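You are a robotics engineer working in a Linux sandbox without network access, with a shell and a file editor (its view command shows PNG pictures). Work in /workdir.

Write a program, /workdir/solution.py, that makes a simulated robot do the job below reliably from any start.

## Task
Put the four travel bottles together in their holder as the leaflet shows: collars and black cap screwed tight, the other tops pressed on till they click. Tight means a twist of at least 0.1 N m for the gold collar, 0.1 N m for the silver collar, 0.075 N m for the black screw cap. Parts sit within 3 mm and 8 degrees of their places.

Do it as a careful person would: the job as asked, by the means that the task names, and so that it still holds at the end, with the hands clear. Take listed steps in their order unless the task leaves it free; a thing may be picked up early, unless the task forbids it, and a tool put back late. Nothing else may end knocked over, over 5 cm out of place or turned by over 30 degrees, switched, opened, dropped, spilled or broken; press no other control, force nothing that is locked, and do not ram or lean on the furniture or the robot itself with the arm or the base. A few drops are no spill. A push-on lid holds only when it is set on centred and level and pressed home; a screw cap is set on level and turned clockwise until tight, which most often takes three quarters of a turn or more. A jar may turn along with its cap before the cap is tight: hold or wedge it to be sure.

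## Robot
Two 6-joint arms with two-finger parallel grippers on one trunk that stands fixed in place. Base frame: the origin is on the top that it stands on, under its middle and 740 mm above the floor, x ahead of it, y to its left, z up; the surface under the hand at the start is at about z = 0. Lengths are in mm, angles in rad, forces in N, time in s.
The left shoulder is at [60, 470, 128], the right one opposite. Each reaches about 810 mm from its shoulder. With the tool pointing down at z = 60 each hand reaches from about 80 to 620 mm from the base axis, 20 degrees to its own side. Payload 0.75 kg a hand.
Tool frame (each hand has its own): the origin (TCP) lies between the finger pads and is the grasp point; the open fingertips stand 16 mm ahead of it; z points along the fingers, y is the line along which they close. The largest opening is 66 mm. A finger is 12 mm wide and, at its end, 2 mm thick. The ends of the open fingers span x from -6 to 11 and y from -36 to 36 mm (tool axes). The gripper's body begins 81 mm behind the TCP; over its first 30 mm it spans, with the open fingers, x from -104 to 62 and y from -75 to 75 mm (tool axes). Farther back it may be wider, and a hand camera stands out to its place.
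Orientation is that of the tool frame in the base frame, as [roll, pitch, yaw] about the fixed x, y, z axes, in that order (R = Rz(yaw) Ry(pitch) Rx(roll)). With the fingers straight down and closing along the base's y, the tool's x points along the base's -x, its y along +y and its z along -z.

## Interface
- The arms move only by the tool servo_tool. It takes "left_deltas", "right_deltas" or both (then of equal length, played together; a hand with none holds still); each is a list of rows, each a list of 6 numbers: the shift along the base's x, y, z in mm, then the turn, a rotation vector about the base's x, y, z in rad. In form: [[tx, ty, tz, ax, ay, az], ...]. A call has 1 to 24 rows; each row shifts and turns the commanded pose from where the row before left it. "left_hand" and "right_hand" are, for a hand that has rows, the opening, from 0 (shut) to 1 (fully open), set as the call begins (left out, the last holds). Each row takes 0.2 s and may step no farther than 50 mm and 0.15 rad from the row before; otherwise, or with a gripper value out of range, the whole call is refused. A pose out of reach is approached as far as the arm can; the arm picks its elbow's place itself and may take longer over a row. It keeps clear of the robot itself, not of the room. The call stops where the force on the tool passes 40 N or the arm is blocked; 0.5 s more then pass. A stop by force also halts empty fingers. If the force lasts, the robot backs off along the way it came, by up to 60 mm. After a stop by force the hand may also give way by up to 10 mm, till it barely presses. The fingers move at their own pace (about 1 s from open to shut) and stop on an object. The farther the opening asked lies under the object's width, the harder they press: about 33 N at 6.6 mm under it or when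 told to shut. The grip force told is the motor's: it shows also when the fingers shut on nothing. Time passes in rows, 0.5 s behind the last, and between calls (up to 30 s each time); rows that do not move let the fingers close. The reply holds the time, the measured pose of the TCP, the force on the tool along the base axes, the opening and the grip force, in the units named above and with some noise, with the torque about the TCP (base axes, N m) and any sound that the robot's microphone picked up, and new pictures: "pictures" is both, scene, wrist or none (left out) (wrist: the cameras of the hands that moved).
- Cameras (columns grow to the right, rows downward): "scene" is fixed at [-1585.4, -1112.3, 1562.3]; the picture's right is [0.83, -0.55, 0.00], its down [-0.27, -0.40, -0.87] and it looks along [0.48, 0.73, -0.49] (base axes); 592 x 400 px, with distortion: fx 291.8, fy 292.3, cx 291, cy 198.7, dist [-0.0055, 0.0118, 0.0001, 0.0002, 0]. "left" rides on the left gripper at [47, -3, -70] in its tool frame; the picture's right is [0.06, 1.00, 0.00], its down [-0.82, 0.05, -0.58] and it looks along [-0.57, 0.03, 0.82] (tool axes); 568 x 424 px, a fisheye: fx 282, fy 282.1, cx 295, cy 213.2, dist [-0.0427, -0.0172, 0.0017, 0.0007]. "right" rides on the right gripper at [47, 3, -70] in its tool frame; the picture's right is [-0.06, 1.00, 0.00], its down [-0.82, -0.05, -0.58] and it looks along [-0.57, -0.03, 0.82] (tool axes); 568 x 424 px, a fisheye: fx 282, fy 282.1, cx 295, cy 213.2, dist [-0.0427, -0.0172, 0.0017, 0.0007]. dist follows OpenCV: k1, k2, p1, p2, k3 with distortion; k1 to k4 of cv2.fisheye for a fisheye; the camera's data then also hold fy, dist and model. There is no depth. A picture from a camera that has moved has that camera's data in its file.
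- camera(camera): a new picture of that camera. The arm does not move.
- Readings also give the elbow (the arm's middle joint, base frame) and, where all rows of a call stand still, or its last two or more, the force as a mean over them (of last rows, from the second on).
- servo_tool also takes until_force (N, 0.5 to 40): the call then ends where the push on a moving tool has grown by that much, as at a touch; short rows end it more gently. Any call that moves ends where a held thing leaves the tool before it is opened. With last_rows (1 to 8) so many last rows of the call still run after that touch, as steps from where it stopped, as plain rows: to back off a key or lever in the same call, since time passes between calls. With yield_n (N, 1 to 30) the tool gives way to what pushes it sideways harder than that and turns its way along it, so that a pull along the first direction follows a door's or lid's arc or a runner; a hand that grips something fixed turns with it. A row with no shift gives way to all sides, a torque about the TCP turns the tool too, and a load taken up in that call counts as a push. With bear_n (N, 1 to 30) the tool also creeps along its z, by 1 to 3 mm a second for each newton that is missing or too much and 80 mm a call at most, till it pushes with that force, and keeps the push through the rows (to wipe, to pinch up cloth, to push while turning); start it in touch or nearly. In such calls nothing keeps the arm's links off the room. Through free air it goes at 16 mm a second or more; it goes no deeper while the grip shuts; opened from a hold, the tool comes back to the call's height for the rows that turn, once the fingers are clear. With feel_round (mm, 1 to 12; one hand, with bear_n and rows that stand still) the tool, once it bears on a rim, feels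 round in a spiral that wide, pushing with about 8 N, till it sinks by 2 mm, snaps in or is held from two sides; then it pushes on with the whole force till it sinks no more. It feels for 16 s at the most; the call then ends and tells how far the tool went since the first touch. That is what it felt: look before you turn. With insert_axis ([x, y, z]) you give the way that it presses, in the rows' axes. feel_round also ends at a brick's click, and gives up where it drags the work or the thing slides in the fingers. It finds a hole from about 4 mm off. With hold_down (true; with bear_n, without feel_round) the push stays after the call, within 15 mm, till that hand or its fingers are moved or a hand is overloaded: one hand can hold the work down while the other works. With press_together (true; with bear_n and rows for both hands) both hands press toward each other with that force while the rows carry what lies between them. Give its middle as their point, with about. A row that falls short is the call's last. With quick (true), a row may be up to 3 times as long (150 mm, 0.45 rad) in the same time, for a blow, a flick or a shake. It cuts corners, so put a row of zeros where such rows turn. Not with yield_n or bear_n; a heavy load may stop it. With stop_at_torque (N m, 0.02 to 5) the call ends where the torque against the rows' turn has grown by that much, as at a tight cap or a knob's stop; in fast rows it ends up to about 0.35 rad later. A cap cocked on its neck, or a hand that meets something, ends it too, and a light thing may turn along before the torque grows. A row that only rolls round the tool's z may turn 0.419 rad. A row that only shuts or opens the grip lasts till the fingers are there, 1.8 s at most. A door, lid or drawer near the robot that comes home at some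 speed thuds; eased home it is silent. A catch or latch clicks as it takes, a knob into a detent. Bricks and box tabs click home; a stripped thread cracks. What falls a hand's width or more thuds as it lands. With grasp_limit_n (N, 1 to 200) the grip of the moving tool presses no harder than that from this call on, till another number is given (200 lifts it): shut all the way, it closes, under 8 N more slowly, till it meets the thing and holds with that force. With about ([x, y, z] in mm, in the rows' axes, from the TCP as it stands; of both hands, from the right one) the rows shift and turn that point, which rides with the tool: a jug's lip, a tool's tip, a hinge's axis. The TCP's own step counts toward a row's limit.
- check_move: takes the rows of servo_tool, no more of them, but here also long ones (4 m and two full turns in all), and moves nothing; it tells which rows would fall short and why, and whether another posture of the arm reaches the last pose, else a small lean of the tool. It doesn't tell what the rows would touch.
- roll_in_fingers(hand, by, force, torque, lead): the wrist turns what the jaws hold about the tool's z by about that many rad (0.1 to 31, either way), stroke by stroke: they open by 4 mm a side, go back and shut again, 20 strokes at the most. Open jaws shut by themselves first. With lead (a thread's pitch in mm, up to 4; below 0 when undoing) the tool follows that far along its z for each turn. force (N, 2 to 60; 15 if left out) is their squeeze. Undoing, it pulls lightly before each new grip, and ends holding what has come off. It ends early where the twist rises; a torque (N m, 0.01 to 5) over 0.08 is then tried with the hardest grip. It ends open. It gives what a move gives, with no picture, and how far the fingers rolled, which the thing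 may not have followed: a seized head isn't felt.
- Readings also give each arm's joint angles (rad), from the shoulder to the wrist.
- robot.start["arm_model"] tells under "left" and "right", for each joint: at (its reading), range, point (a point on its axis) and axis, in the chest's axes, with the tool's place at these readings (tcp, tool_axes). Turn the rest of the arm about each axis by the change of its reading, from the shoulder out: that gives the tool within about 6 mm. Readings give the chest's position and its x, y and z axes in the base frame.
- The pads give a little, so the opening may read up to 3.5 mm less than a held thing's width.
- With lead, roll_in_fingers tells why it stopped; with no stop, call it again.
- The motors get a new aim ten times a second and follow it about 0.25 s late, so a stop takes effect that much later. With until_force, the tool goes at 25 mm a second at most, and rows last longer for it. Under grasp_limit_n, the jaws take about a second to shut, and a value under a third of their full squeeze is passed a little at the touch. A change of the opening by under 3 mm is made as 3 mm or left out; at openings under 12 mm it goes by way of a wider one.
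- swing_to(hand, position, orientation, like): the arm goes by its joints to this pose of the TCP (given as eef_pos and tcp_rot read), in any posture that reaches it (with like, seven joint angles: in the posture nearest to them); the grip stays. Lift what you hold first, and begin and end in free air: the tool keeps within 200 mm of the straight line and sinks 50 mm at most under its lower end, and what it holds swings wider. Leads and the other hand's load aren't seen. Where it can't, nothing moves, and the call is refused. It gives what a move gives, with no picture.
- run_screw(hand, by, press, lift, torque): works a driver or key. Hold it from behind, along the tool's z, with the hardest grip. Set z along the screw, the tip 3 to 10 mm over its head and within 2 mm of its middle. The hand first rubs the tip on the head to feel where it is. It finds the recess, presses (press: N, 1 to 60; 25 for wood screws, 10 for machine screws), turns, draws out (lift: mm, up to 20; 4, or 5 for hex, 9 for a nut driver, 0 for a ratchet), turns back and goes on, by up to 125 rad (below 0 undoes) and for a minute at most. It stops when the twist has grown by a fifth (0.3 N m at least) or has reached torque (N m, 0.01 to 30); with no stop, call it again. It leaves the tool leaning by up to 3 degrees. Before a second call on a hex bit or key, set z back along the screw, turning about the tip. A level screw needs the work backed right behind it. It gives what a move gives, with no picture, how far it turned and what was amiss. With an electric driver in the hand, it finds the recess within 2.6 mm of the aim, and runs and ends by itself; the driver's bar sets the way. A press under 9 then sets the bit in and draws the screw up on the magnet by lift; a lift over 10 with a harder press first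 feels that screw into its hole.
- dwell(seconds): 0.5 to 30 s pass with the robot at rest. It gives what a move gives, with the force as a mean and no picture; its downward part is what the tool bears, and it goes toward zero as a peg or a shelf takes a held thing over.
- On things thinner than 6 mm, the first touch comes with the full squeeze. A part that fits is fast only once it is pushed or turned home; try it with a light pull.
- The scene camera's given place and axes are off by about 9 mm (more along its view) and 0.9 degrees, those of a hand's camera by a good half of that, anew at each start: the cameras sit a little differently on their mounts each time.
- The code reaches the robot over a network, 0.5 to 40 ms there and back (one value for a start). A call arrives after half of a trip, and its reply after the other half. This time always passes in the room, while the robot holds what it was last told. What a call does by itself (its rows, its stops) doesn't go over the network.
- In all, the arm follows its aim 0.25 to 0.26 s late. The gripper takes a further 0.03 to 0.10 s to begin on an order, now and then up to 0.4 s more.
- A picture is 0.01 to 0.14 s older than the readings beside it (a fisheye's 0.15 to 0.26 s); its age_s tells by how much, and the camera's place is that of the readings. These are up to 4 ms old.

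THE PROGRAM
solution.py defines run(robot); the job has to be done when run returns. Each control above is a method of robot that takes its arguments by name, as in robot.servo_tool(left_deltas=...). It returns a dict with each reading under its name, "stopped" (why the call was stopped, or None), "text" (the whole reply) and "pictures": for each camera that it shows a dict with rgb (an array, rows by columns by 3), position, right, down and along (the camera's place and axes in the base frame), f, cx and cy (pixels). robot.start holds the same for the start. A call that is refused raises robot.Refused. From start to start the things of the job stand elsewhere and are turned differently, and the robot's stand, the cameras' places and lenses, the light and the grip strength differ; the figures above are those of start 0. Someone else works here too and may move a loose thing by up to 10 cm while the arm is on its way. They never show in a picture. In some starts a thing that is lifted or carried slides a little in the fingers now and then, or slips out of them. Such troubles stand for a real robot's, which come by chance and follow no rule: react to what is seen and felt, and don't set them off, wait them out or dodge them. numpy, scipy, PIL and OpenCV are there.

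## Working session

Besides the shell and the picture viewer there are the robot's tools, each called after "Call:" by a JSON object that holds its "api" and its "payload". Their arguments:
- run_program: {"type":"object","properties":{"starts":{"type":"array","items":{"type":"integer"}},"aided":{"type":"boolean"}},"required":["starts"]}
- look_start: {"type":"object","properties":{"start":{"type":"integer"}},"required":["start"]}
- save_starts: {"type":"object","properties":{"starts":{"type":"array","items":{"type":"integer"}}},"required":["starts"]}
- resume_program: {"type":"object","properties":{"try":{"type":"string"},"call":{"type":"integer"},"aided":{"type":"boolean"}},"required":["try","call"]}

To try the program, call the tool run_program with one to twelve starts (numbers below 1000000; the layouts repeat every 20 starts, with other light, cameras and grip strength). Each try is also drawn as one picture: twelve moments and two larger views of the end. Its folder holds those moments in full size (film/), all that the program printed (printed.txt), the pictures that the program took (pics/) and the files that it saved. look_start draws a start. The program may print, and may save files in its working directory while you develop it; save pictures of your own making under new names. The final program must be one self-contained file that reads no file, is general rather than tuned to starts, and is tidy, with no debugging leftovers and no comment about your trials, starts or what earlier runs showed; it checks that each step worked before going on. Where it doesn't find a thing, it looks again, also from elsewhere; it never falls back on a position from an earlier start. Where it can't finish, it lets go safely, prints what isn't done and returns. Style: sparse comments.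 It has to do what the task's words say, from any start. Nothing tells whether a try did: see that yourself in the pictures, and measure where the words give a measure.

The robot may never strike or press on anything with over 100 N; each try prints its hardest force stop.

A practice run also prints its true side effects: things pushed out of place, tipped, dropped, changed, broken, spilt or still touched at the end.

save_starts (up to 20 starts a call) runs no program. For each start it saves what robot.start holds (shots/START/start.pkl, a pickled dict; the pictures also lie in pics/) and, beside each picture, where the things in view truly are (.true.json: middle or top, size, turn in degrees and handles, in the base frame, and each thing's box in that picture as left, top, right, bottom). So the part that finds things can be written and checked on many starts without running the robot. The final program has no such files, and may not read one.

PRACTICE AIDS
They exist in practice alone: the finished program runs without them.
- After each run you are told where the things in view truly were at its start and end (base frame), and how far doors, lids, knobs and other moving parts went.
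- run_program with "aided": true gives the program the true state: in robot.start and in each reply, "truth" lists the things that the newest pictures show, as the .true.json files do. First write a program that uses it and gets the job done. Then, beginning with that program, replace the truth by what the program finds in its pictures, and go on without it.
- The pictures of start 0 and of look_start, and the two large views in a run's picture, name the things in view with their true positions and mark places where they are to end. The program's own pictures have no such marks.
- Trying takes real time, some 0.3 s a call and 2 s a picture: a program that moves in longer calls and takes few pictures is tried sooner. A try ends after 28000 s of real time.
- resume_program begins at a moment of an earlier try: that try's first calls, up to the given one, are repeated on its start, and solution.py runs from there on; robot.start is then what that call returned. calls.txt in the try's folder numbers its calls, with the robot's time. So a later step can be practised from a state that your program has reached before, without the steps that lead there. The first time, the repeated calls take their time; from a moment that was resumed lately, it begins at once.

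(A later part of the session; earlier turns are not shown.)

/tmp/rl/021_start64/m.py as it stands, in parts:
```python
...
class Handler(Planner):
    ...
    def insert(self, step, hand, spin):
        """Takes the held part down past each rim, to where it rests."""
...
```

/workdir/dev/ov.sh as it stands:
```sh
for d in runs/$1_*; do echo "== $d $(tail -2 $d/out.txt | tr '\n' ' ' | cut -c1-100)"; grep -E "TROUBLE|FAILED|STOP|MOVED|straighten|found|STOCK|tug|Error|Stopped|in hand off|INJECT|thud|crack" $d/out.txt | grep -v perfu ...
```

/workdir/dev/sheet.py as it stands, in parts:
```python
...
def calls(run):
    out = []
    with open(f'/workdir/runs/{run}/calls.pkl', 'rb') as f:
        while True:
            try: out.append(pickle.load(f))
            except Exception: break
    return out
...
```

```bash
cd /workdir && bash dev/ov.sh 021 45 | grep -v "in hand off" | cut -c1-135
```

```text
== runs/021_start60 [406 864s]   left FAST [ 0.2  0.  -0.4] (290 -113 z72 yaw-169 tilt0) (290 -113 z8 yaw-91 tilt0) cpu 
[45] NOT found spray head 0.47 False (127 -56 z0 yaw-122 tilt0)
[45] BAD STOCK spray head (127 -56 z0 yaw-122 tilt0)
[91] INJECT drop dabber bottle 0.62 [329. -85. 181.]
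 TEXT 92 heard: thud
[93] TROUBLE Blocked('stopped on the way') F[4 4 2] op 0.0 26N
[96] found dabber bottle 0.80 [475 -128 z16 tilt90] (476 -134 z0 yaw-23 tilt90)
 MOVED 143 roller ball [455.0, -284.0, 7.0] [436.0, -364.0, 7.0] -92.0 177.0 90
[143] TROUBLE Lost('not where it was') F[-1 1 3] op 65.9 0N
[145] found roller ball 0.79 [437 -360 z7 tilt90] (436 -364 z0 yaw177 tilt90)
[192] INJECT drop gold collar 0.34 [ 520. -220. 163.]
[194] TROUBLE Blocked('stopped on the way') F[-9 -5 -3] op 0.0 25N
[197] found gold collar 0.88 [441 -215 z14 tilt180] (441 -221 z0 yaw-28 tilt180)
[197] TROUBLE Trouble('no way to grip it') F[14 7 3] op 65.9 0N
[198] TROUBLE Trouble('no way to grip it') F[13 7 2] op 65.9 0N
[199] TROUBLE Trouble('no way to grip it') F[13 7 2] op 65.9 0N
[200] TROUBLE Trouble('no way to grip it') F[13 7 2] op 65.9 0N
[201] TROUBLE Trouble('no way to grip it') F[13 7 2] op 65.9 0N
[202] TROUBLE Trouble('no way to grip it') F[13 7 2] op 65.9 0N
[203] TROUBLE Trouble('no way to grip it') F[13 7 2] op 65.9 0N
[204] TROUBLE Trouble('no way to grip it') F[13 7 2] op 65.9 0N
[205] FAILED gold collar
[205] INJECT go on
[268] TROUBLE Lost('not where it was') F[ 8 -15 1] op 65.9 0N
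[292] found silver collar 0.62 [375 -300 z14 tilt180] (240 -81 z24 yaw-54 tilt90)
[292] TROUBLE Trouble('no way to grip it') F[0 1 3] op 65.9 0N
[293] TROUBLE Trouble('no way to grip it') F[1 1 4] op 65.9 0N
[294] TROUBLE Trouble('no way to grip it') F[1 1 4] op 65.9 0N
[295] TROUBLE Trouble('no way to grip it') F[1 1 4] op 65.9 0N
[296] TROUBLE Trouble('no way to grip it') F[1 1 3] op 65.9 0N
[297] TROUBLE Trouble('no way to grip it') F[1 1 4] op 65.9 0N
[298] TROUBLE Trouble('no way to grip it') F[1 1 3] op 65.9 0N
[299] TROUBLE Trouble('no way to grip it') F[0 1 4] op 65.9 0N
[300] FAILED silver collar
[300] INJECT go on
== runs/021_start61 [536 912s] red bulb tug True (291 94 z81 yaw-134 tilt0) (291 94 z8 yaw90 tilt0) cpu 40.42488756 
[22] found spray head 0.82 [64 -132 z14 tilt180] (65 -132 z0 yaw-83 tilt0)
[43] INJECT drop dropper bottle 0.55 [358. 266. 222.]
 TEXT 44 heard: thud
[45] TROUBLE Blocked('stopped on the way') F[-6 5 -4] op 0.0 26N
[48] found dropper bottle 0.88 [358 266 z-0 tilt0] (354 270 z0 yaw131 tilt0)
[132] INJECT drop roller ball 0.60 [267. -31. 105.]
[134] TROUBLE Blocked('stopped on the way') F[-1 2 -1] op 0.0 26N
[137] found roller ball 0.82 [188 45 z7 tilt90] (187 46 z-3 yaw56 tilt90)
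[177] INJECT deaf glass stopper
[188] INJECT deaf glass stopper
 STOP 203 servo_tool stopped in row 3 (right hand): the held thing left the tool; the commanded pose is now the measured one
 STOP 214 servo_tool stopped in row 3 (right hand): the force on the tool passed its limit at 40 N (the readings are from after the sto
 STOP 216 servo_tool stopped in row 3 (right hand): the held thing left the tool; the commanded pose is now the measured one
 STOP 227 servo_tool stopped in row 3 (right hand): the held thing left the tool; the commanded pose is now the measured one
[239] glass stopper tug True (290 -20 z20 yaw-91 tilt0) (290 -20 z8 yaw180 tilt0)
[430] TROUBLE Blocked('stopped on the way') F[2 1 4] op 66.1 0N
[433] TROUBLE Blocked('stopped on the way') F[ 2 -1 4] op 66.1 0N
[436] TROUBLE Blocked('stopped on the way') F[2 1 5] op 66.1 0N
[439] TROUBLE Blocked('stopped on the way') F[1 0 5] op 66.1 0N
[442] TROUBLE Blocked('stopped on the way') F[0 3 4] op 66.1 0N
[445] TROUBLE Blocked('stopped on the way') F[0 2 5] op 66.1 0N
[448] TROUBLE Blocked('stopped on the way') F[ 2 -1 4] op 66.1 0N
[451] TROUBLE Blocked('stopped on the way') F[1 2 5] op 66.1 0N
[454] TROUBLE Blocked('stopped on the way') F[2 1 4] op 66.1 0N
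[456] FAILED black screw cap
[456] INJECT go on
[458] TROUBLE Trouble('no way to grip it') F[-2 2 -6] op 66.1 0N
[459] TROUBLE Trouble('no way to grip it') F[-2 1 -6] op 66.1 0N
[460] TROUBLE Trouble('no way to grip it') F[-2 2 -6] op 66.1 0N
[461] TROUBLE Trouble('no way to grip it') F[-2 2 -6] op 66.1 0N
[462] TROUBLE Trouble('no way to grip it') F[-2 2 -6] op 66.1 0N
[463] TROUBLE Trouble('no way to grip it') F[-2 1 -6] op 66.1 0N
[464] TROUBLE Trouble('no way to grip it') F[-2 2 -6] op 66.1 0N
[465] TROUBLE Trouble('no way to grip it') F[-2 2 -6] op 66.1 0N
[466] TROUBLE Trouble('no way to grip it') F[-2 1 -6] op 66.1 0N
[467] FAILED spray head
[467] INJECT go on
[500] INJECT deaf red bulb
[536] red bulb tug True (291 94 z81 yaw-134 tilt0) (291 94 z8 yaw90 tilt0)
== runs/021_start62 [590 1333s] INJECT go on cpu 186.712990029 
[27] INJECT drop spray bottle 0.97 [236. 109. 136.]
[29] TROUBLE Blocked('stopped on the way') F[0 0 2] op 0.0 21N
[52] NOT found spray bottle 0.51 False (242 114 z10 yaw180 tilt8)
[52] TROUBLE Trouble('not found') F[-10 10 -6] op 65.9 0N
[74] NOT found spray bottle 0.52 False (242 114 z10 yaw180 tilt8)
[74] TROUBLE Trouble('not found') F[-10 10 -6] op 65.9 0N
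[96] NOT found spray bottle 0.52 False (242 114 z10 yaw180 tilt8)
[96] TROUBLE Trouble('not found') F[-7 9 -5] op 65.9 0N
[118] NOT found spray bottle 0.51 False (242 114 z10 yaw180 tilt8)
[118] TROUBLE Trouble('not found') F[-10 11 -6] op 65.9 0N
[140] NOT found spray bottle 0.52 False (242 114 z10 yaw180 tilt8)
[140] TROUBLE Trouble('not found') F[-8 9 -4] op 65.9 0N
[162] NOT found spray bottle 0.51 False (242 114 z10 yaw180 tilt8)
[162] TROUBLE Trouble('not found') F[-8 10 -6] op 65.9 0N
[184] NOT found spray bottle 0.53 False (242 114 z10 yaw180 tilt8)
[184] TROUBLE Trouble('not found') F[-9 10 -7] op 65.9 0N
[206] NOT found spray bottle 0.52 False (242 114 z10 yaw180 tilt8)
[206] TROUBLE Trouble('not found') F[-11 10 -7] op 65.9 0N
[207] FAILED spray bottle
 raise Trouble('not found')
L.Trouble: not found
[207] INJECT go on
[310] INJECT drop silver collar 0.26 [361. 8. 77.]
[312] TROUBLE Blocked('stopped on the way') F[14 20 1] op 0.0 20N
[315] found silver collar 0.84 [345 16 z-0 tilt0] (350 19 z0 yaw77 tilt0)
[522] TROUBLE Trouble('missed') F[ 1 -1 -5] op 35.9 0N
[534] TROUBLE Trouble('missed') F[ 0 1 -6] op 35.9 0N
[541] TROUBLE Trouble('missed') F[ 1 -1 -6] op 35.9 0N
[549] TROUBLE Trouble('missed') F[ 0 0 -6] op 35.9 0N
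[556] TROUBLE Trouble('missed') F[ 1 1 -5] op 35.9 0N
[563] TROUBLE Trouble('missed') F[ 0 0 -5] op 35.9 0N
[570] TROUBLE Trouble('missed') F[ 1 -1 -6] op 35.9 0N
 STOP 574 servo_tool stopped in row 5 (left hand): the force on the tool passed its limit at 45 N (the readings are from after the stop
 STOP 575 servo_tool stopped in row 5 (left hand): the force on the tool passed its limit at 47 N (the readings are from after the stop
 STOP 576 servo_tool stopped in row 5 (left hand): the force on the tool passed its limit at 40 N (the readings are from after the stop
 STOP 577 servo_tool stopped in row 6 (left hand): the force on the tool passed its limit at 51 N (the readings are from after the stop
 STOP 578 servo_tool stopped in row 6 (left hand): the force on the tool passed its limit at 40 N (the readings are from after the stop
 STOP 579 servo_tool stopped in row 5 (left hand): the force on the tool passed its limit at 46 N (the readings are from after the stop
 STOP 580 servo_tool stopped in row 5 (left hand): the force on the tool passed its limit at 49 N (the readings are from after the stop
[582] TROUBLE Trouble('missed') F[-1 0 -6] op 35.9 0N
[589] TROUBLE Trouble('missed') F[ 0 0 -6] op 35.9 0N
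[590] FAILED red bulb
[590] INJECT go on
== runs/021_start63 [664 1102s] ALL DONE cpu 52.075624925 
[72] INJECT drop dabber bottle 0.92 [267. -6. 140.]
[74] TROUBLE Blocked('stopped on the way') F[-7 16 -4] op 0.0 26N
[78] found dabber bottle 0.78 [228 -62 z16 tilt90] (233 -62 z0 yaw142 tilt90)
[78] TROUBLE Trouble('no way to grip it') F[-6 21 -3] op 65.7 0N
[79] TROUBLE Trouble('no way to grip it') F[-6 21 -3] op 65.7 0N
[80] TROUBLE Trouble('no way to grip it') F[-6 21 -4] op 65.7 0N
[81] TROUBLE Trouble('no way to grip it') F[-6 21 -4] op 65.7 0N
[82] TROUBLE Trouble('no way to grip it') F[-6 21 -3] op 65.7 0N
[83] TROUBLE Trouble('no way to grip it') F[-6 21 -4] op 65.7 0N
[84] TROUBLE Trouble('no way to grip it') F[-6 21 -3] op 65.7 0N
[85] TROUBLE Trouble('no way to grip it') F[-6 21 -3] op 65.7 0N
[86] FAILED dabber bottle
[86] INJECT go on
[476] INJECT deaf spray head
[513] spray head tug True (289 161 z98 yaw21 tilt1) (290 160 z8 yaw0 tilt0)
[524] INJECT drop red bulb 0.36 [425. 297. 120.]
 TEXT 525 heard: thud
[526] TROUBLE Blocked('stopped on the way') F[-8 2 -1] op 0.0 26N
[529] found red bulb 0.78 [466 246 z9 tilt90] (474 242 z-3 yaw-142 tilt88)
 STOP 577 servo_tool stopped in row 4 (left hand): the force on the tool passed its limit at 40 N (the readings are from after the stop
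[596] red bulb tug False (290 95 z113 yaw102 tilt0) (290 95 z8 yaw0 tilt0)
[610] TROUBLE Trouble('missed') F[-1 0 -6] op 35.6 0N
== runs/021_start64 [567 983s] ALL DONE cpu 53.822635692999995 
[21] found gold collar 0.80 [167 29 z-0 tilt0] (169 28 z0 yaw47 tilt0)
[43] INJECT drop dropper bottle 0.67 [326. 67. 117.]
[45] TROUBLE Blocked('stopped on the way') F[ 7 -12 1] op 0.0 26N
[48] found dropper bottle 0.79 [380 84 z15 tilt90] (381 83 z0 yaw153 tilt90)
[133] INJECT drop roller ball 0.46 [196. -48. 43.]
[135] TROUBLE Blocked('stopped on the way') F[ 3 10 -3] op 0.0 25N
[138] found roller ball 0.77 [213 1 z7 tilt90] (214 -2 z-1 yaw-20 tilt90)
[372] INJECT drop black screw cap 0.53 [ 370. -168. 166.]
 MOVED 373 blue cap [450.0, -90.0, 17.0] [450.0, -94.0, 16.0] -35.0 -126.0 90
[374] TROUBLE Blocked('stopped on the way') F[-9 -5 -1] op 0.0 25N
[382] found black screw cap 0.86 [447 64 z11 tilt90] (448 62 z-1 yaw-113 tilt90)
== runs/021_start65 [396 886s]   left FAST [ 0.3 -0.2 -0.5] (290 -63 z72 yaw133 tilt0) (290 -63 z8 yaw179 tilt0) cpu 119
[87] INJECT drop spray pump 0.36 [ 372. -147. 185.]
 MOVED 88 blue cap [369.0, -156.0, 17.0] [378.0, -117.0, 17.0] 167.0 77.0 90
 MOVED 89 blue cap [378.0, -117.0, 17.0] [382.0, -101.0, 17.0] 77.0 -103.0 90
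[89] TROUBLE Blocked('stopped on the way') F[-5 -6 -2] op 0.0 20N
[115] found spray pump 0.59 [475 123 z9 tilt90] (395 -170 z-9 yaw78 tilt83)
[118] TROUBLE Lost('not where it was') F[ 1 -1 4] op 30.1 0N
[143] found spray pump 0.72 [400 -168 z9 tilt90] (395 -170 z-9 yaw78 tilt83)
[143] TROUBLE Trouble('no way to grip it') F[-5 7 -3] op 66.1 0N
[144] TROUBLE Trouble('no way to grip it') F[-6 7 -3] op 66.1 0N
[145] TROUBLE Trouble('no way to grip it') F[-6 7 -3] op 66.1 0N
[146] TROUBLE Trouble('no way to grip it') F[-6 7 -2] op 66.1 0N
[147] TROUBLE Trouble('no way to grip it') F[-6 7 -3] op 66.1 0N
[148] TROUBLE Trouble('no way to grip it') F[-6 7 -3] op 66.1 0N
[149] TROUBLE Trouble('no way to grip it') F[-6 7 -3] op 66.1 0N
[150] FAILED spray pump
[150] INJECT go on
[208] INJECT deaf glass stopper
[220] INJECT deaf glass stopper
 STOP 234 servo_tool stopped in row 3 (right hand): the held thing left the tool; the commanded pose is now the measured one
 STOP 252 servo_tool stopped in row 4 (right hand): the force on the tool passed its limit at 40 N (the readings are from after the sto
[265] glass stopper tug True (290 -121 z20 yaw-61 tilt0) (290 -121 z8 yaw-90 tilt0)
[273] INJECT drop silver collar 0.86 [312. 27. 135.]
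[275] TROUBLE Blocked('stopped on the way') F[-3 5 0] op 0.0 20N
[301] found silver collar 0.65 [379 -270 z12 tilt90] (304 25 z26 yaw-22 tilt0)
[301] TROUBLE Trouble('no way to grip it') F[-8 -8 -5] op 66.1 0N
[302] TROUBLE Trouble('no way to grip it') F[-8 -9 -5] op 66.1 0N
[303] TROUBLE Trouble('no way to grip it') F[-8 -9 -5] op 66.1 0N
[304] TROUBLE Trouble('no way to grip it') F[-8 -9 -5] op 66.1 0N
[305] TROUBLE Trouble('no way to grip it') F[-8 -9 -5] op 66.1 0N
[306] TROUBLE Trouble('no way to grip it') F[-8 -9 -5] op 66.1 0N
[307] TROUBLE Trouble('no way to grip it') F[-8 -9 -5] op 66.1 0N
[308] TROUBLE Trouble('no way to grip it') F[-8 -9 -4] op 66.1 0N
[309] FAILED silver collar
[309] INJECT go on
== runs/021_start66 [398 679s] INJECT go on cpu 68.56847595400001 
[21] found dropper bottle 0.72 [88 181 z-0 tilt0] (86 183 z0 yaw123 tilt0)
[56] INJECT drop roller bottle 0.16 [306. -21. 163.]
 MOVED 57 spray head [292.0, -94.0, 7.0] [313.0, -113.0, 7.0] -52.0 -52.0 0
[58] TROUBLE Blocked('stopped on the way') F[ -8 -13 -5] op 0.0 26N
[62] found roller bottle 0.74 [326 -75 z12 tilt90] (326 -71 z0 yaw-32 tilt90)
[62] TROUBLE Trouble('no way to grip it') F[2 3 3] op 66.1 0N
[63] TROUBLE Trouble('no way to grip it') F[1 2 3] op 66.1 0N
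[64] TROUBLE Trouble('no way to grip it') F[1 2 3] op 66.1 0N
[65] TROUBLE Trouble('no way to grip it') F[1 2 3] op 66.1 0N
[66] TROUBLE Trouble('no way to grip it') F[1 2 3] op 66.1 0N
[67] TROUBLE Trouble('no way to grip it') F[1 2 3] op 66.1 0N
[68] TROUBLE Trouble('no way to grip it') F[1 2 3] op 66.1 0N
[69] TROUBLE Trouble('no way to grip it') F[1 2 3] op 66.1 0N
[70] FAILED roller bottle
[70] INJECT go on
[120] INJECT drop glass stopper 0.49 [ 310. -323. 163.]
[122] TROUBLE Blocked('stopped on the way') F[-5 -4 -3] op 0.0 24N
[125] found glass stopper 0.77 [262 -234 z9 tilt90] (262 -230 z-4 yaw-46 tilt90)
[125] TROUBLE Trouble('no way to grip it') F[7 2 1] op 66.1 0N
[126] TROUBLE Trouble('no way to grip it') F[7 3 1] op 66.1 0N
[127] TROUBLE Trouble('no way to grip it') F[7 3 1] op 66.1 0N
[128] TROUBLE Trouble('no way to grip it') F[7 3 1] op 66.1 0N
[129] TROUBLE Trouble('no way to grip it') F[7 3 1] op 66.1 0N
[130] TROUBLE Trouble('no way to grip it') F[7 3 2] op 66.1 0N
[131] TROUBLE Trouble('no way to grip it') F[7 2 1] op 66.1 0N
[132] TROUBLE Trouble('no way to grip it') F[7 2 1] op 66.1 0N
[133] FAILED glass stopper
[133] INJECT go on
[318] TROUBLE Lost('not where it was') F[0 0 3] op 22.3 0N
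[320] found spray head 0.78 [313 -118 z14 tilt180] (313 -113 z0 yaw-52 tilt0)
[320] TROUBLE Trouble('no way to grip it') F[5 7 0] op 66.1 0N
[321] TROUBLE Trouble('no way to grip it') F[ 4 6 -1] op 66.1 0N
[322] TROUBLE Trouble('no way to grip it') F[ 4 6 -1] op 66.1 0N
[323] TROUBLE Trouble('no way to grip it') F[ 4 7 -1] op 66.1 0N
[324] TROUBLE Trouble('no way to grip it') F[ 4 7 -1] op 66.1 0N
[325] TROUBLE Trouble('no way to grip it') F[ 4 6 -1] op 66.1 0N
[326] TROUBLE Trouble('no way to grip it') F[ 4 6 -1] op 66.1 0N
[327] TROUBLE Trouble('no way to grip it') F[ 4 6 -1] op 66.1 0N
[328] FAILED spray head
[328] INJECT go on
[337] TROUBLE Trouble('missed') F[ 0 1 -6] op 40.9 0N
[344] TROUBLE Trouble('missed') F[ 0 0 -6] op 40.9 0N
== runs/021_start67 [498 853s] ALL DONE cpu 36.386101110999995 
[40] INJECT drop dropper bottle 0.97 [294. -4. 115.]
[42] TROUBLE Blocked('stopped on the way') F[ 6 -12 0] op 0.0 25N
[45] found dropper bottle 0.84 [293 -4 z7 tilt1] (290 -5 z8 yaw0 tilt0)
[105] INJECT drop pipette 0.17 [ 364. -254. 167.]
[107] TROUBLE Blocked('stopped on the way') F[0 0 0] op 0.0 26N
[110] found pipette 0.85 [248 -231 z7 tilt90] (245 -232 z-8 yaw-92 tilt85)
[110] TROUBLE Trouble('no way to grip it') F[7 3 0] op 66.0 0N
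[111] TROUBLE Trouble('no way to grip it') F[8 4 1] op 66.0 0N
[112] TROUBLE Trouble('no way to grip it') F[8 4 2] op 66.0 0N
[113] TROUBLE Trouble('no way to grip it') F[8 5 2] op 66.0 0N
[114] TROUBLE Trouble('no way to grip it') F[7 4 1] op 66.0 0N
[115] TROUBLE Trouble('no way to grip it') F[8 4 2] op 66.0 0N
[116] TROUBLE Trouble('no way to grip it') F[7 5 2] op 66.0 0N
[117] TROUBLE Trouble('no way to grip it') F[8 4 1] op 66.0 0N
[118] FAILED pipette
[118] INJECT go on
[162] INJECT deaf glass stopper
[178] INJECT deaf glass stopper
 STOP 193 servo_tool stopped in row 3 (right hand): the held thing left the tool; the commanded pose is now the measured one
 STOP 205 servo_tool stopped in row 3 (right hand): the held thing left the tool; the commanded pose is now the measured one
[229] glass stopper tug True (289 -120 z20 yaw-47 tilt0) (289 -120 z8 yaw0 tilt0)
[331] INJECT drop black screw cap 0.79 [197. -7. 40.]
[333] TROUBLE Blocked('stopped on the way') F[ 1 -1 0] op 0.0 19N
[336] found black screw cap 0.82 [187 -15 z11 tilt90] (184 -15 z-4 yaw175 tilt90)
== runs/021_start68 [515 999s] ALL DONE cpu 85.56877068499999 
[85] INJECT drop spray pump 0.77 [331. -6. 195.]
 TEXT 86 heard: thud
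[87] TROUBLE Blocked('stopped on the way') F[ -7 -13 -5] op 0.0 21N
[93] found spray pump 0.72 [414 17 z9 tilt90] (417 18 z-9 yaw-1 tilt83)
[186] INJECT drop gold collar 0.77 [299. 42. 157.]
[188] TROUBLE Blocked('stopped on the way') F[ 6 10 0] op 0.0 22N
[192] found gold collar 0.79 [406 -65 z-0 tilt0] (408 -63 z0 yaw16 tilt0)
[310] TROUBLE Lost('not where it was') F[ 4 -9 -1] op 65.9 0N
[313] found silver collar 0.72 [241 53 z12 tilt90] (282 -13 z89 yaw40 tilt0)
[315] TROUBLE Lost('not where it was') F[ 0 -1 5] op 31.8 0N
[343] found silver collar 0.65 [377 -386 z12 tilt90] (355 16 z-2 yaw-180 tilt90)
[343] TROUBLE Trouble('no way to grip it') F[-10 -11 -8] op 65.5 0N
[344] TROUBLE Trouble('no way to grip it') F[-10 -12 -7] op 65.5 0N
[345] TROUBLE Trouble('no way to grip it') F[-11 -12 -7] op 65.5 0N
[346] TROUBLE Trouble('no way to grip it') F[-11 -12 -7] op 65.5 0N
[347] TROUBLE Trouble('no way to grip it') F[-11 -12 -7] op 65.5 0N
[348] TROUBLE Trouble('no way to grip it') F[-11 -12 -7] op 65.5 0N
[349] TROUBLE Trouble('no way to grip it') F[-11 -12 -7] op 65.5 0N
[350] FAILED silver collar
[350] INJECT go on
[353] TROUBLE Blocked('stopped on the way') F[-5 -4 0] op 39.6 0N
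[478] INJECT drop blue cap 0.95 [281. 40. 172.]
[480] TROUBLE Blocked('stopped on the way') F[ -8 -10 -2] op 0.0 20N
[483] found blue cap 0.89 [168 48 z17 tilt90] (170 47 z-5 yaw27 tilt90)
== runs/021_start69 [722 1532s]   left FAST [ 0.3  0.4 -0.1] (290 95 z81 yaw-166 tilt0) (290 95 z8 yaw-180 tilt0) cpu 21
[22] found spray head 0.84 [103 -184 z14 tilt180] (107 -185 z0 yaw35 tilt0)
[53] INJECT drop roller bottle 0.19 [407. 320. 160.]
[55] TROUBLE Blocked('stopped on the way') F[ 2 -1 -4] op 0.0 24N
[80] NOT found roller bottle 0.43 False (354 354 z-1 yaw59 tilt90)
[80] TROUBLE Trouble('not found') F[-10 11 -6] op 65.7 0N
[105] NOT found roller bottle 0.40 False (354 354 z-1 yaw59 tilt90)
[105] TROUBLE Trouble('not found') F[-10 11 -6] op 65.7 0N
[129] NOT found roller bottle 0.41 False (354 354 z-1 yaw59 tilt90)
[129] TROUBLE Trouble('not found') F[-10 11 -6] op 65.7 0N
[153] NOT found roller bottle 0.41 False (354 354 z-1 yaw59 tilt90)
[153] TROUBLE Trouble('not found') F[-10 10 -6] op 65.7 0N
[177] NOT found roller bottle 0.47 False (354 354 z-1 yaw59 tilt90)
[177] TROUBLE Trouble('not found') F[-9 11 -6] op 65.7 0N
[201] NOT found roller bottle 0.47 False (354 354 z-1 yaw59 tilt90)
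[201] TROUBLE Trouble('not found') F[-6 8 -4] op 65.7 0N
[225] NOT found roller bottle 0.46 False (354 354 z-1 yaw59 tilt90)
[225] TROUBLE Trouble('not found') F[-10 11 -5] op 65.7 0N
[249] NOT found roller bottle 0.44 False (354 354 z-1 yaw59 tilt90)
[249] TROUBLE Trouble('not found') F[-10 10 -6] op 65.7 0N
[250] FAILED roller bottle
 raise Trouble('not found')
L.Trouble: not found
[250] INJECT go on
[314] INJECT drop glass stopper 0.25 [ 355. -226. 150.]
[316] TROUBLE Blocked('stopped on the way') F[-2 -2 4] op 7.8 31N
 TEXT 317 heard: thud
[320] found glass stopper 0.73 [185 -370 z9 tilt90] (189 -370 z-2 yaw-68 tilt90)
[353] INJECT deaf glass stopper
 STOP 374 servo_tool stopped in row 3 (right hand): the held thing left the tool; the commanded pose is now the measured one
 STOP 386 servo_tool stopped in row 3 (right hand): the held thing left the tool; the commanded pose is now the measured one
[398] glass stopper tug True (290 -21 z20 yaw134 tilt0) (290 -21 z8 yaw-90 tilt0)
[679] TROUBLE Trouble('no way to grip it') F[ 1 -1 -6] op 42.3 0N
[680] TROUBLE Trouble('no way to grip it') F[ 0 0 -5] op 50.4 0N
[681] TROUBLE Trouble('no way to grip it') F[ 0 0 -5] op 58.2 0N
```

```bash
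cd /workdir && cat dev/lg.py dev/tt.py; awk '/^\[(20[5-9]|2[1-6][0-9]) /' runs/021_start60/out.txt | cut -c1-230; echo; awk '/^\[(2[4-9][0-9]|31[0-9]) /' runs/021_start68/out.txt | cut -c1-230
```

```text
"""lg.py run [from] [to] [all]: compact log"""
import sys,re
run=sys.argv[1]; a=int(sys.argv[2]) if len(sys.argv)>2 else 0; b=int(sys.argv[3]) if len(sys.argv)>3 else 9999; full=len(sys.argv)>4
n=0; last=None; rep=0
for l in open(f'/workdir/runs/{run}/out.txt'):
    l=l.rstrip(); m=re.match(r'\[(\d+) \d+s\]|\s+(?:MOVED|STOP|TEXT) (\d+)',l)
    if m: n=int(m.group(1) or m.group(2))
    if not a<=n<=b or 'perfume' in l or re.match(r'   [a-z]',l): continue
    if not full and 'unseen' in l: continue
    kind=re.sub(r'[-\d.\s]+','',l)[:14]
    rep=rep+1 if kind==last else 0; last=kind
    if rep>1 and not full: continue
    l=re.sub(r' \d+s\]',']',l); l=re.sub(r' M\[[^\]]*\]','',l) if not full else l
    print(re.sub(r'\s+',' ',l).replace('servo_tool stopped ','').replace('; the commanded pose is now the measured one','').replace(' (the readings are from after the stop)','')[:170])
"""tt.py run from to name,name: truth trace"""
import sys; sys.path.insert(0,'/workdir/dev')
from sheet import calls
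import numpy as np
run,a,b=sys.argv[1],int(sys.argv[2]),int(sys.argv[3]); names=sys.argv[4].split(',')
last=None
for i,(n,k,r) in enumerate(calls(run)):
    if not a<=i<=b: continue
    T={t['name']:t for t in r.get('truth') or []}
    s=' '.join('(%g %g z%g y%g t%g)'%(*T[n]['centre'][:2],T[n]['foot_top_z'][0],T[n]['yaw'],T[n]['tilt']) if n in T else '-' for n in names)
    h='left' if 'left_deltas' in k else 'right'
    hd=[l for l in r.get('text','').splitlines() if l.startswith('heard')]
    if (T and s!=last) or hd or len(sys.argv)>5: print(i,h[0],np.array(r.get(h+'_eef_pos',[])),np.round(r.get(h+'_ft_force',[])).astype(int),r.get(h+'_opening'),s if T else '',*hd)
    if T: last=s
[205 487s] FAILED gold collar
[205 487s] INJECT go on
[206 491s] silver collar take left 15 [381 153 z-0 tilt0] (383 147 z0 yaw-143 tilt0)
[214 507s]     unseen ['pipette'] ['(291 -55 z18 yaw-29 tilt0)']
[216 510s]     unseen ['pipette'] ['(291 -55 z18 yaw-29 tilt0)']
[222 518s]   left  [0.1 0.2 4.5] (290 -55 z71 yaw-177 tilt0) (290 -55 z8 yaw90 tilt0)
[222 518s] silver collar take left 0 [289 -51 z71 tilt0] (290 -55 z71 yaw-177 tilt0)
[223 523s]     unseen ['pipette'] ['(290 -55 z18 yaw-11 tilt0)']
[256 557s]   stroke False 29 5.8rad med 0.14 max 0.20 [0.14 0.17 0.14 0.11 0.14] F[  3 -10   9] M[-0.04  0.03  0.14] op 22.7 33N
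[259 561s]     unseen ['dropper bottle', 'pipette', 'silver collar'] ['(267 -61 z26 yaw126 tilt91)', '(256 -69 z30 yaw-48 tilt89)', '(240 -81 z24 yaw-54 tilt91)']
[259 561s]   left  [-0.  -0.   1.9] (240 -81 z24 yaw-54 tilt91) (267 -61 z26 yaw126 tilt91)
[259 561s] silver collar take left 0 [290 -49 z69 tilt0] (240 -81 z24 yaw-54 tilt91)
[261 572s]     unseen ['dropper bottle', 'pipette', 'silver collar'] ['(267 -61 z26 yaw126 tilt90)', '(256 -69 z30 yaw-46 tilt88)', '(240 -81 z24 yaw-54 tilt90)']
[262 573s]     unseen ['dropper bottle', 'pipette', 'silver collar'] ['(267 -61 z26 yaw126 tilt90)', '(256 -69 z30 yaw-46 tilt88)', '(240 -81 z24 yaw-54 tilt90)']
[268 586s]     unseen ['dropper bottle', 'pipette', 'silver collar'] ['(267 -61 z26 yaw126 tilt90)', '(256 -69 z30 yaw-46 tilt88)', '(240 -81 z24 yaw-54 tilt90)']
[268 586s] TROUBLE Lost('not where it was') F[  8 -15   1] M[ 0.18 -0.01  0.1 ] op 65.9 0N

[246 486s]   stroke False 30 6.0rad med 0.12 max 0.18 [0.15 0.16 0.18 0.15 0.16] F[ 4 -7 10] M[0.06 0.25 0.16] op 25.5 27N
[249 490s]   left  [-0.3  0.1  1.7] (290 60 z75 yaw94 tilt0) (290 60 z8 yaw-92 tilt0)
[249 490s] gold collar take left 0 [288 59 z75 tilt1] (290 60 z75 yaw94 tilt0)
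[278 528s]   stroke True 51 10.1rad med 0.13 max 0.18 [0.15 0.11 0.11 0.55 0.46] F[-4  7  0] M[-0.12  0.   -0.1 ] op 25.5 27N
[281 531s]   left FAST [-0.3 -0.4  0.5] (290 60 z73 yaw-124 tilt0) (290 60 z8 yaw-89 tilt0)
[281 531s] silver collar take left 0 [422 310 z-0 tilt0] (421 311 z0 yaw65 tilt0)
[288 549s]     unseen ['pipette'] ['(291 -4 z18 yaw-59 tilt0)']
[292 554s]     unseen ['pipette'] ['(291 -4 z18 yaw-59 tilt0)']
[297 561s]     unseen ['dropper bottle', 'pipette', 'silver collar'] ['(282 -13 z26 yaw-85 tilt0)', '(281 -13 z36 yaw-45 tilt0)', '(282 -13 z89 yaw40 tilt0)']
[297 561s]   left  [ 0.  -0.   4.5] (282 -13 z89 yaw40 tilt0) (282 -13 z26 yaw-85 tilt0)
[297 561s] silver collar take left 0 [289 -6 z71 tilt0] (282 -13 z89 yaw40 tilt0)
[299 567s]     unseen ['dropper bottle', 'pipette', 'silver collar'] ['(282 -13 z26 yaw-85 tilt0)', '(281 -13 z36 yaw-45 tilt0)', '(282 -13 z89 yaw40 tilt0)']
[310 584s]     unseen ['pipette', 'silver collar'] ['(282 -13 z36 yaw-46 tilt0)', '(282 -13 z89 yaw40 tilt0)']
[310 584s] TROUBLE Lost('not where it was') F[ 4 -9 -1] M[ 0.05 -0.04  0.1 ] op 65.9 0N
[313 592s]   found silver collar 0.72 [241 53 z12 tilt90] (282 -13 z89 yaw40 tilt0)
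[313 592s] silver collar take left -45 [241 53 z12 tilt90] (282 -13 z89 yaw40 tilt0)
[314 599s]     unseen ['dropper bottle', 'pipette', 'silver collar'] ['(282 -13 z26 yaw-85 tilt0)', '(282 -13 z36 yaw-46 tilt0)', '(282 -13 z89 yaw40 tilt0)']
[315 600s]     unseen ['dropper bottle', 'pipette', 'silver collar'] ['(282 -13 z26 yaw-85 tilt0)', '(282 -13 z36 yaw-46 tilt0)', '(282 -13 z89 yaw40 tilt0)']
[315 600s] TROUBLE Lost('not where it was') F[ 0 -1  5] M[-0.02  0.15 -0.05] op 31.8 0N
```

```bash
cd /workdir && python - <<'EOF'
import sys; sys.path.insert(0,'dev')
from sheet import calls
import numpy as np
for run,a,b in (('021_start60',254,260),('021_start68',292,298),('021_start68',245,250)):
    print(run)
    for i,(n,k,r) in enumerate(calls(run)):
        if a<=i<=b:
            h='left' if 'left_deltas' in k else 'right'
            print(i,n,len(k.get(h+'_deltas',[])),np.sum(k.get(h+'_deltas',[[0]*6]),0).round(2),k.get(h+'_hand'),r['time_s'],r[h+'_eef_pos'],r[h+'_opening'],r[h+'_finger_force'],r[h+'_ft_force'])
EOF
```

```text
021_start60
254 servo_tool 2 [-0.88 -0.76 -0.02 -0.01 -0.   -0.19] None 555.5 [285.4, -52.9, 92.8] 23.0 32.8 [2.2, -8.2, 6.9]
255 servo_tool 2 [-0.63 -1.29  0.1  -0.01 -0.01 -0.19] None 556.4 [284.1, -53.5, 92.9] 23.0 33.2 [-5.9, 10.6, 0.8]
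256 servo_tool 2 [-1.21 -0.48 -0.13 -0.   -0.01 -0.19] None 557.4 [283.4, -54.9, 92.8] 22.7 33.4 [3.4, -10.3, 8.9]
257 servo_tool 2 [-1.350e+00 -4.080e+00  1.533e+01 -3.000e-02 -1.000e-02  0.000e+00] None 558.3 [283.2, -54.6, 93.1] 22.7 32.6 [-2.0, 4.4, -3.0]
258 servo_tool 2 [0. 0. 0. 0. 0. 0.] 0.6363636363636364 559.5 [282.8, -54.0, 92.9] 41.8 0.1 [-0.6, 1.0, -2.5]
259 servo_tool 6 [ 5.700e-01  1.620e+00  3.064e+01  0.000e+00 -0.000e+00 -3.000e-02] None 561.2 [280.6, -55.5, 132.1] 41.8 0.1 [-6.1, 13.6, -3.2]
260 servo_tool 24 [2.74 4.17 9.03 0.06 0.33 3.12] 0.6363636363636364 566.9 [284.0, -51.9, 134.3] 41.8 0.1 [-1.1, 0.7, -2.4]
021_start68
292 servo_tool 2 [ 1.09 -1.14  7.72 -0.02 -0.01  0.  ] None 553.5 [290.7, -3.8, 100.0] 22.9 26.8 [0.7, -1.1, -0.5]
293 servo_tool 4 [ 1.50e-01  1.27e+00 -1.85e+01  2.00e-02 -0.00e+00  1.00e-02] None 554.9 [292.2, -3.5, 90.8] 22.9 27.5 [0.9, -0.5, 3.3]
294 servo_tool 3 [ 1.4   0.14 -2.52 -0.   -0.   -0.01] None 556.0 [292.2, -3.8, 87.8] 22.9 26.9 [0.4, -1.3, 3.2]
295 servo_tool 2 [ 0.53 -2.08  8.93 -0.02 -0.01  0.  ] None 556.9 [291.9, -4.0, 89.2] 22.9 27.1 [-6.1, 11.8, -3.2]
296 servo_tool 2 [0. 0. 0. 0. 0. 0.] 0.6363636363636364 559.0 [292.4, -3.9, 89.1] 41.8 0.1 [-0.9, 2.8, -0.5]
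297 servo_tool 6 [ 3.200e-01  3.200e-01  4.394e+01 -1.000e-02 -1.000e-02  0.000e+00] None 560.8 [292.4, -3.3, 122.3] 41.8 0.0 [1.6, -1.1, -4.8]
298 servo_tool 24 [-2.380e+00  1.110e+00 -1.019e+01 -7.000e-02  1.000e-02  2.620e+00] 0.6363636363636364 566.3 [291.9, -5.0, 118.3] 41.8 0.1 [4.2, -8.9, -0.6]
021_start68
245 servo_tool 2 [ 0.33 -0.22 -0.02 -0.   -0.   -0.19] None 485.0 [289.8, 62.7, 92.8] 25.5 26.3 [-0.1, 0.3, 6.4]
246 servo_tool 2 [ 0.02  0.03 -0.01  0.    0.   -0.18] None 485.9 [290.1, 62.6, 92.7] 25.5 26.6 [4.3, -7.3, 10.3]
247 servo_tool 2 [ 2.47e+00 -2.80e+00  1.07e+01 -2.00e-02 -2.00e-02  1.00e-02] None 486.9 [290.1, 62.6, 92.7] 25.5 26.8 [0.0, 2.4, -1.0]
248 servo_tool 2 [0. 0. 0. 0. 0. 0.] 0.6848484848484849 488.0 [290.6, 62.1, 92.6] 45.5 0.1 [5.1, -6.0, 2.0]
249 servo_tool 6 [ 8.90e-01 -8.80e-01  4.15e+01 -1.00e-02 -1.00e-02 -0.00e+00] None 489.7 [289.8, 63.5, 125.0] 45.5 0.1 [0.5, -1.1, -6.1]
250 servo_tool 24 [  0.46  -0.76 -10.6   -0.02   0.03   3.13] 0.6848484848484849 495.1 [290.7, 62.3, 125.9] 45.5 0.1 [-2.1, 5.3, -1.1]
```

```bash
cd /workdir && cat dev/show.py | head -40; ls runs/021_start68/pics | grep -E "^(28[0-9]|29[0-9]|30[0-9]).*png"; ls runs/021_start60/pics | grep -E "^(2[1-6][0-9]).*png"; python dev/tt.py 021_start68 284 312 'dropper bottle,pipette,silver collar' all
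```

```text
"""show.py run idx,idx,... size cols [names] [pad]: overlays of the noted state"""
import sys; sys.path.insert(0,'/workdir/dev')
from rp import *
ims=[]
for run,ids in zip(sys.argv[1].split('+'),sys.argv[2].split('+')):
    sg,V,tr=load2(run); sc=sg.scene; byi={(v.idx,v.h):v for v in V}; LL=looks(run); B={b.name:b for b in sc.bodies}
    for i in map(int,ids.split(',')):
        L=[L for L in LL if L[0]==i]; v=[v for v in V if v.idx>=i][0]; i=v.idx; L=[L for L in LL if L[0]==i]
        if not L: ims.append(zoom(dict(rgb=v.rgb),(150,90,410,350),int(sys.argv[3])/260,.8,grid=0)); continue
        L=L[-1]; set_state(sc,L); names=(sys.argv[5] if len(sys.argv)>5 and sys.argv[5] else L[2]).split(',')
        ims.append(draw(sc,byi[L[0],L[1]],[B[n] for n in names if n in B],box=int(sys.argv[3]),pad=int(sys.argv[6]) if len(sys.argv)>6 else 25,gamma=.8))
tile(ims,'/tmp/o.png',int(sys.argv[4]))
291_left.png
293_left.png
294_left.png
212_right.png
213_right.png
215_right.png
222_right.png
225_right.png
226_right.png
237_right.png
249_left.png
250_left.png
254_left.png
255_left.png
257_left.png
263_left.png
265_left.png
266_left.png
284 l [421.  312.5  17.4] [1 0 3] 41.8 (290 -6 z8 y-90 t0) (291 -4 z18 y-59 t0) (421 311 z0 y65 t0)
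285 l [420.9 312.6  17.1] [0 0 4] 22.9 (290 -6 z8 y-90 t0) (291 -4 z18 y-59 t0) (421 311 z0 y66 t0)
286 l [420.5 312.7  46.2] [ 1  0 -6] 22.9 (290 -6 z8 y-90 t0) (291 -4 z18 y-59 t0) (420 312 z29 y66 t0)
287 l [291.7  -4.6 128.4] [-6 15 -4] 22.9 (290 -6 z8 y-90 t0) (291 -4 z18 y-59 t0) (290 -6 z113 y36 t0)
288 l [291.2  -3.5 115.7] [-2  0  4] 22.9 (290 -6 z8 y-90 t0) (291 -4 z18 y-59 t0) (290 -5 z100 y36 t1)
289 l [291.1  -3.2 112.1] [ 1 -1 -3] 22.9 (290 -6 z8 y-90 t0) (291 -4 z18 y-59 t0) (290 -5 z96 y36 t1)
290 l [291.5  -4.5 106.3] [  5 -10   3] 22.9 (290 -6 z8 y-90 t0) (291 -4 z18 y-59 t0) (290 -6 z90 y36 t1)
291 l [290.8  -3.4 100.1] [ 2 -3  4] 22.9 (290 -6 z8 y-90 t0) (291 -4 z18 y-59 t0) (290 -5 z84 y36 t1)
292 l [290.7  -3.8 100. ] [ 1 -1  0] 22.9 (290 -6 z8 y-90 t0) (291 -4 z18 y-59 t0) (289 -6 z84 y36 t1)
293 l [292.2  -3.5  90.8] [1 0 3] 22.9 (290 -6 z8 y-90 t0) (290 -5 z18 y-59 t0) (291 -5 z75 y36 t1)
294 l [292.2  -3.8  87.8] [ 0 -1  3] 22.9 (290 -5 z8 y-89 t1) (290 -6 z19 y-48 t1) (291 -6 z72 y36 t1)
295 l [291.9  -4.   89.2] [-6 12 -3] 22.9 (290 -6 z10 y-89 t1) (290 -6 z20 y-48 t1) (290 -6 z73 y36 t1)
296 l [292.4  -3.9  89.1] [-1  3  0] 41.8 (287 -7 z9 y-90 t7) (286 -9 z21 y-48 t7) (284 -10 z73 y36 t7)
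297 l [292.4  -3.3 122.3] [ 2 -1 -5] 41.8 (282 -13 z26 y-85 t0) (281 -13 z36 y-45 t0) (282 -13 z89 y40 t0)
298 l [291.9  -5.  118.3] [ 4 -9 -1] 41.8 (282 -13 z26 y-85 t0) (281 -13 z36 y-45 t0) (282 -13 z89 y40 t0)
299 l [291.9  -5.  118.3] [ 5 -8  0] 41.8 (282 -13 z26 y-85 t0) (281 -13 z36 y-45 t0) (282 -13 z89 y40 t0)
300 l [292.4  -5.4 105.2] [-2  4  0] 41.8 (282 -12 z26 y-85 t0) (281 -13 z36 y-46 t0) (282 -12 z89 y40 t0)
301 l [291.5  -5.1  94.5] [ 1 -2  2] 41.8 (281 -12 z26 y-85 t1) (281 -13 z36 y-46 t1) (281 -12 z89 y40 t1)
302 l [291.8  -5.1  94.5] [ 3 -4  7] 41.8 (281 -12 z26 y-85 t0) (281 -13 z36 y-46 t0) (281 -12 z89 y40 t0)
303 l [291.8  -5.   94.5] [-1  3  6] 41.8 (281 -12 z26 y-85 t0) (281 -13 z36 y-46 t0) (281 -12 z89 y40 t0)
304 l [291.8  -5.1  94.4] [ 4 -5 11] 41.8 (281 -12 z26 y-85 t0) (281 -13 z36 y-46 t0) (281 -12 z89 y40 t0)
305 l [291.8  -5.1  94.4] [ 4 -8 13] 41.8 (281 -13 z26 y-85 t0) (281 -13 z36 y-46 t0) (281 -13 z89 y40 t0)
306 l [290.8  -3.9  95.9] [-7 14 -3] 41.8 (282 -13 z26 y-85 t0) (282 -13 z36 y-46 t0) (282 -13 z89 y40 t0)
307 l [290.8  -3.9  95.9] [-7 14 -2] 41.8 (282 -13 z26 y-85 t0) (282 -13 z36 y-46 t0) (282 -13 z89 y40 t0)
308 l [291.2  -4.8 133.4] [ 0  3 -4] 41.8 (282 -13 z26 y-85 t0) (282 -13 z36 y-46 t0) (282 -13 z89 y40 t0)
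309 l [283.4  10.5 120.7] [  5 -13   0] 65.9 (282 -13 z26 y-85 t0) (282 -13 z36 y-46 t0) (282 -13 z89 y40 t0)
310 l [283.4  10.4 120.7] [ 3 -9 -2] 65.9 (282 -13 z26 y-85 t0) (282 -13 z36 y-46 t0) (282 -13 z89 y40 t0)
311 l [283.4  10.4 120.7] [ 4 -8 -1] 65.9 (282 -13 z26 y-85 t0) (282 -13 z36 y-46 t0) (282 -13 z89 y40 t0)
312 l [246.4  -1.4 153.2] [-4 10 -2] 65.9 (282 -13 z26 y-85 t0) (282 -13 z36 y-46 t0) (282 -13 z89 y40 t0)
```

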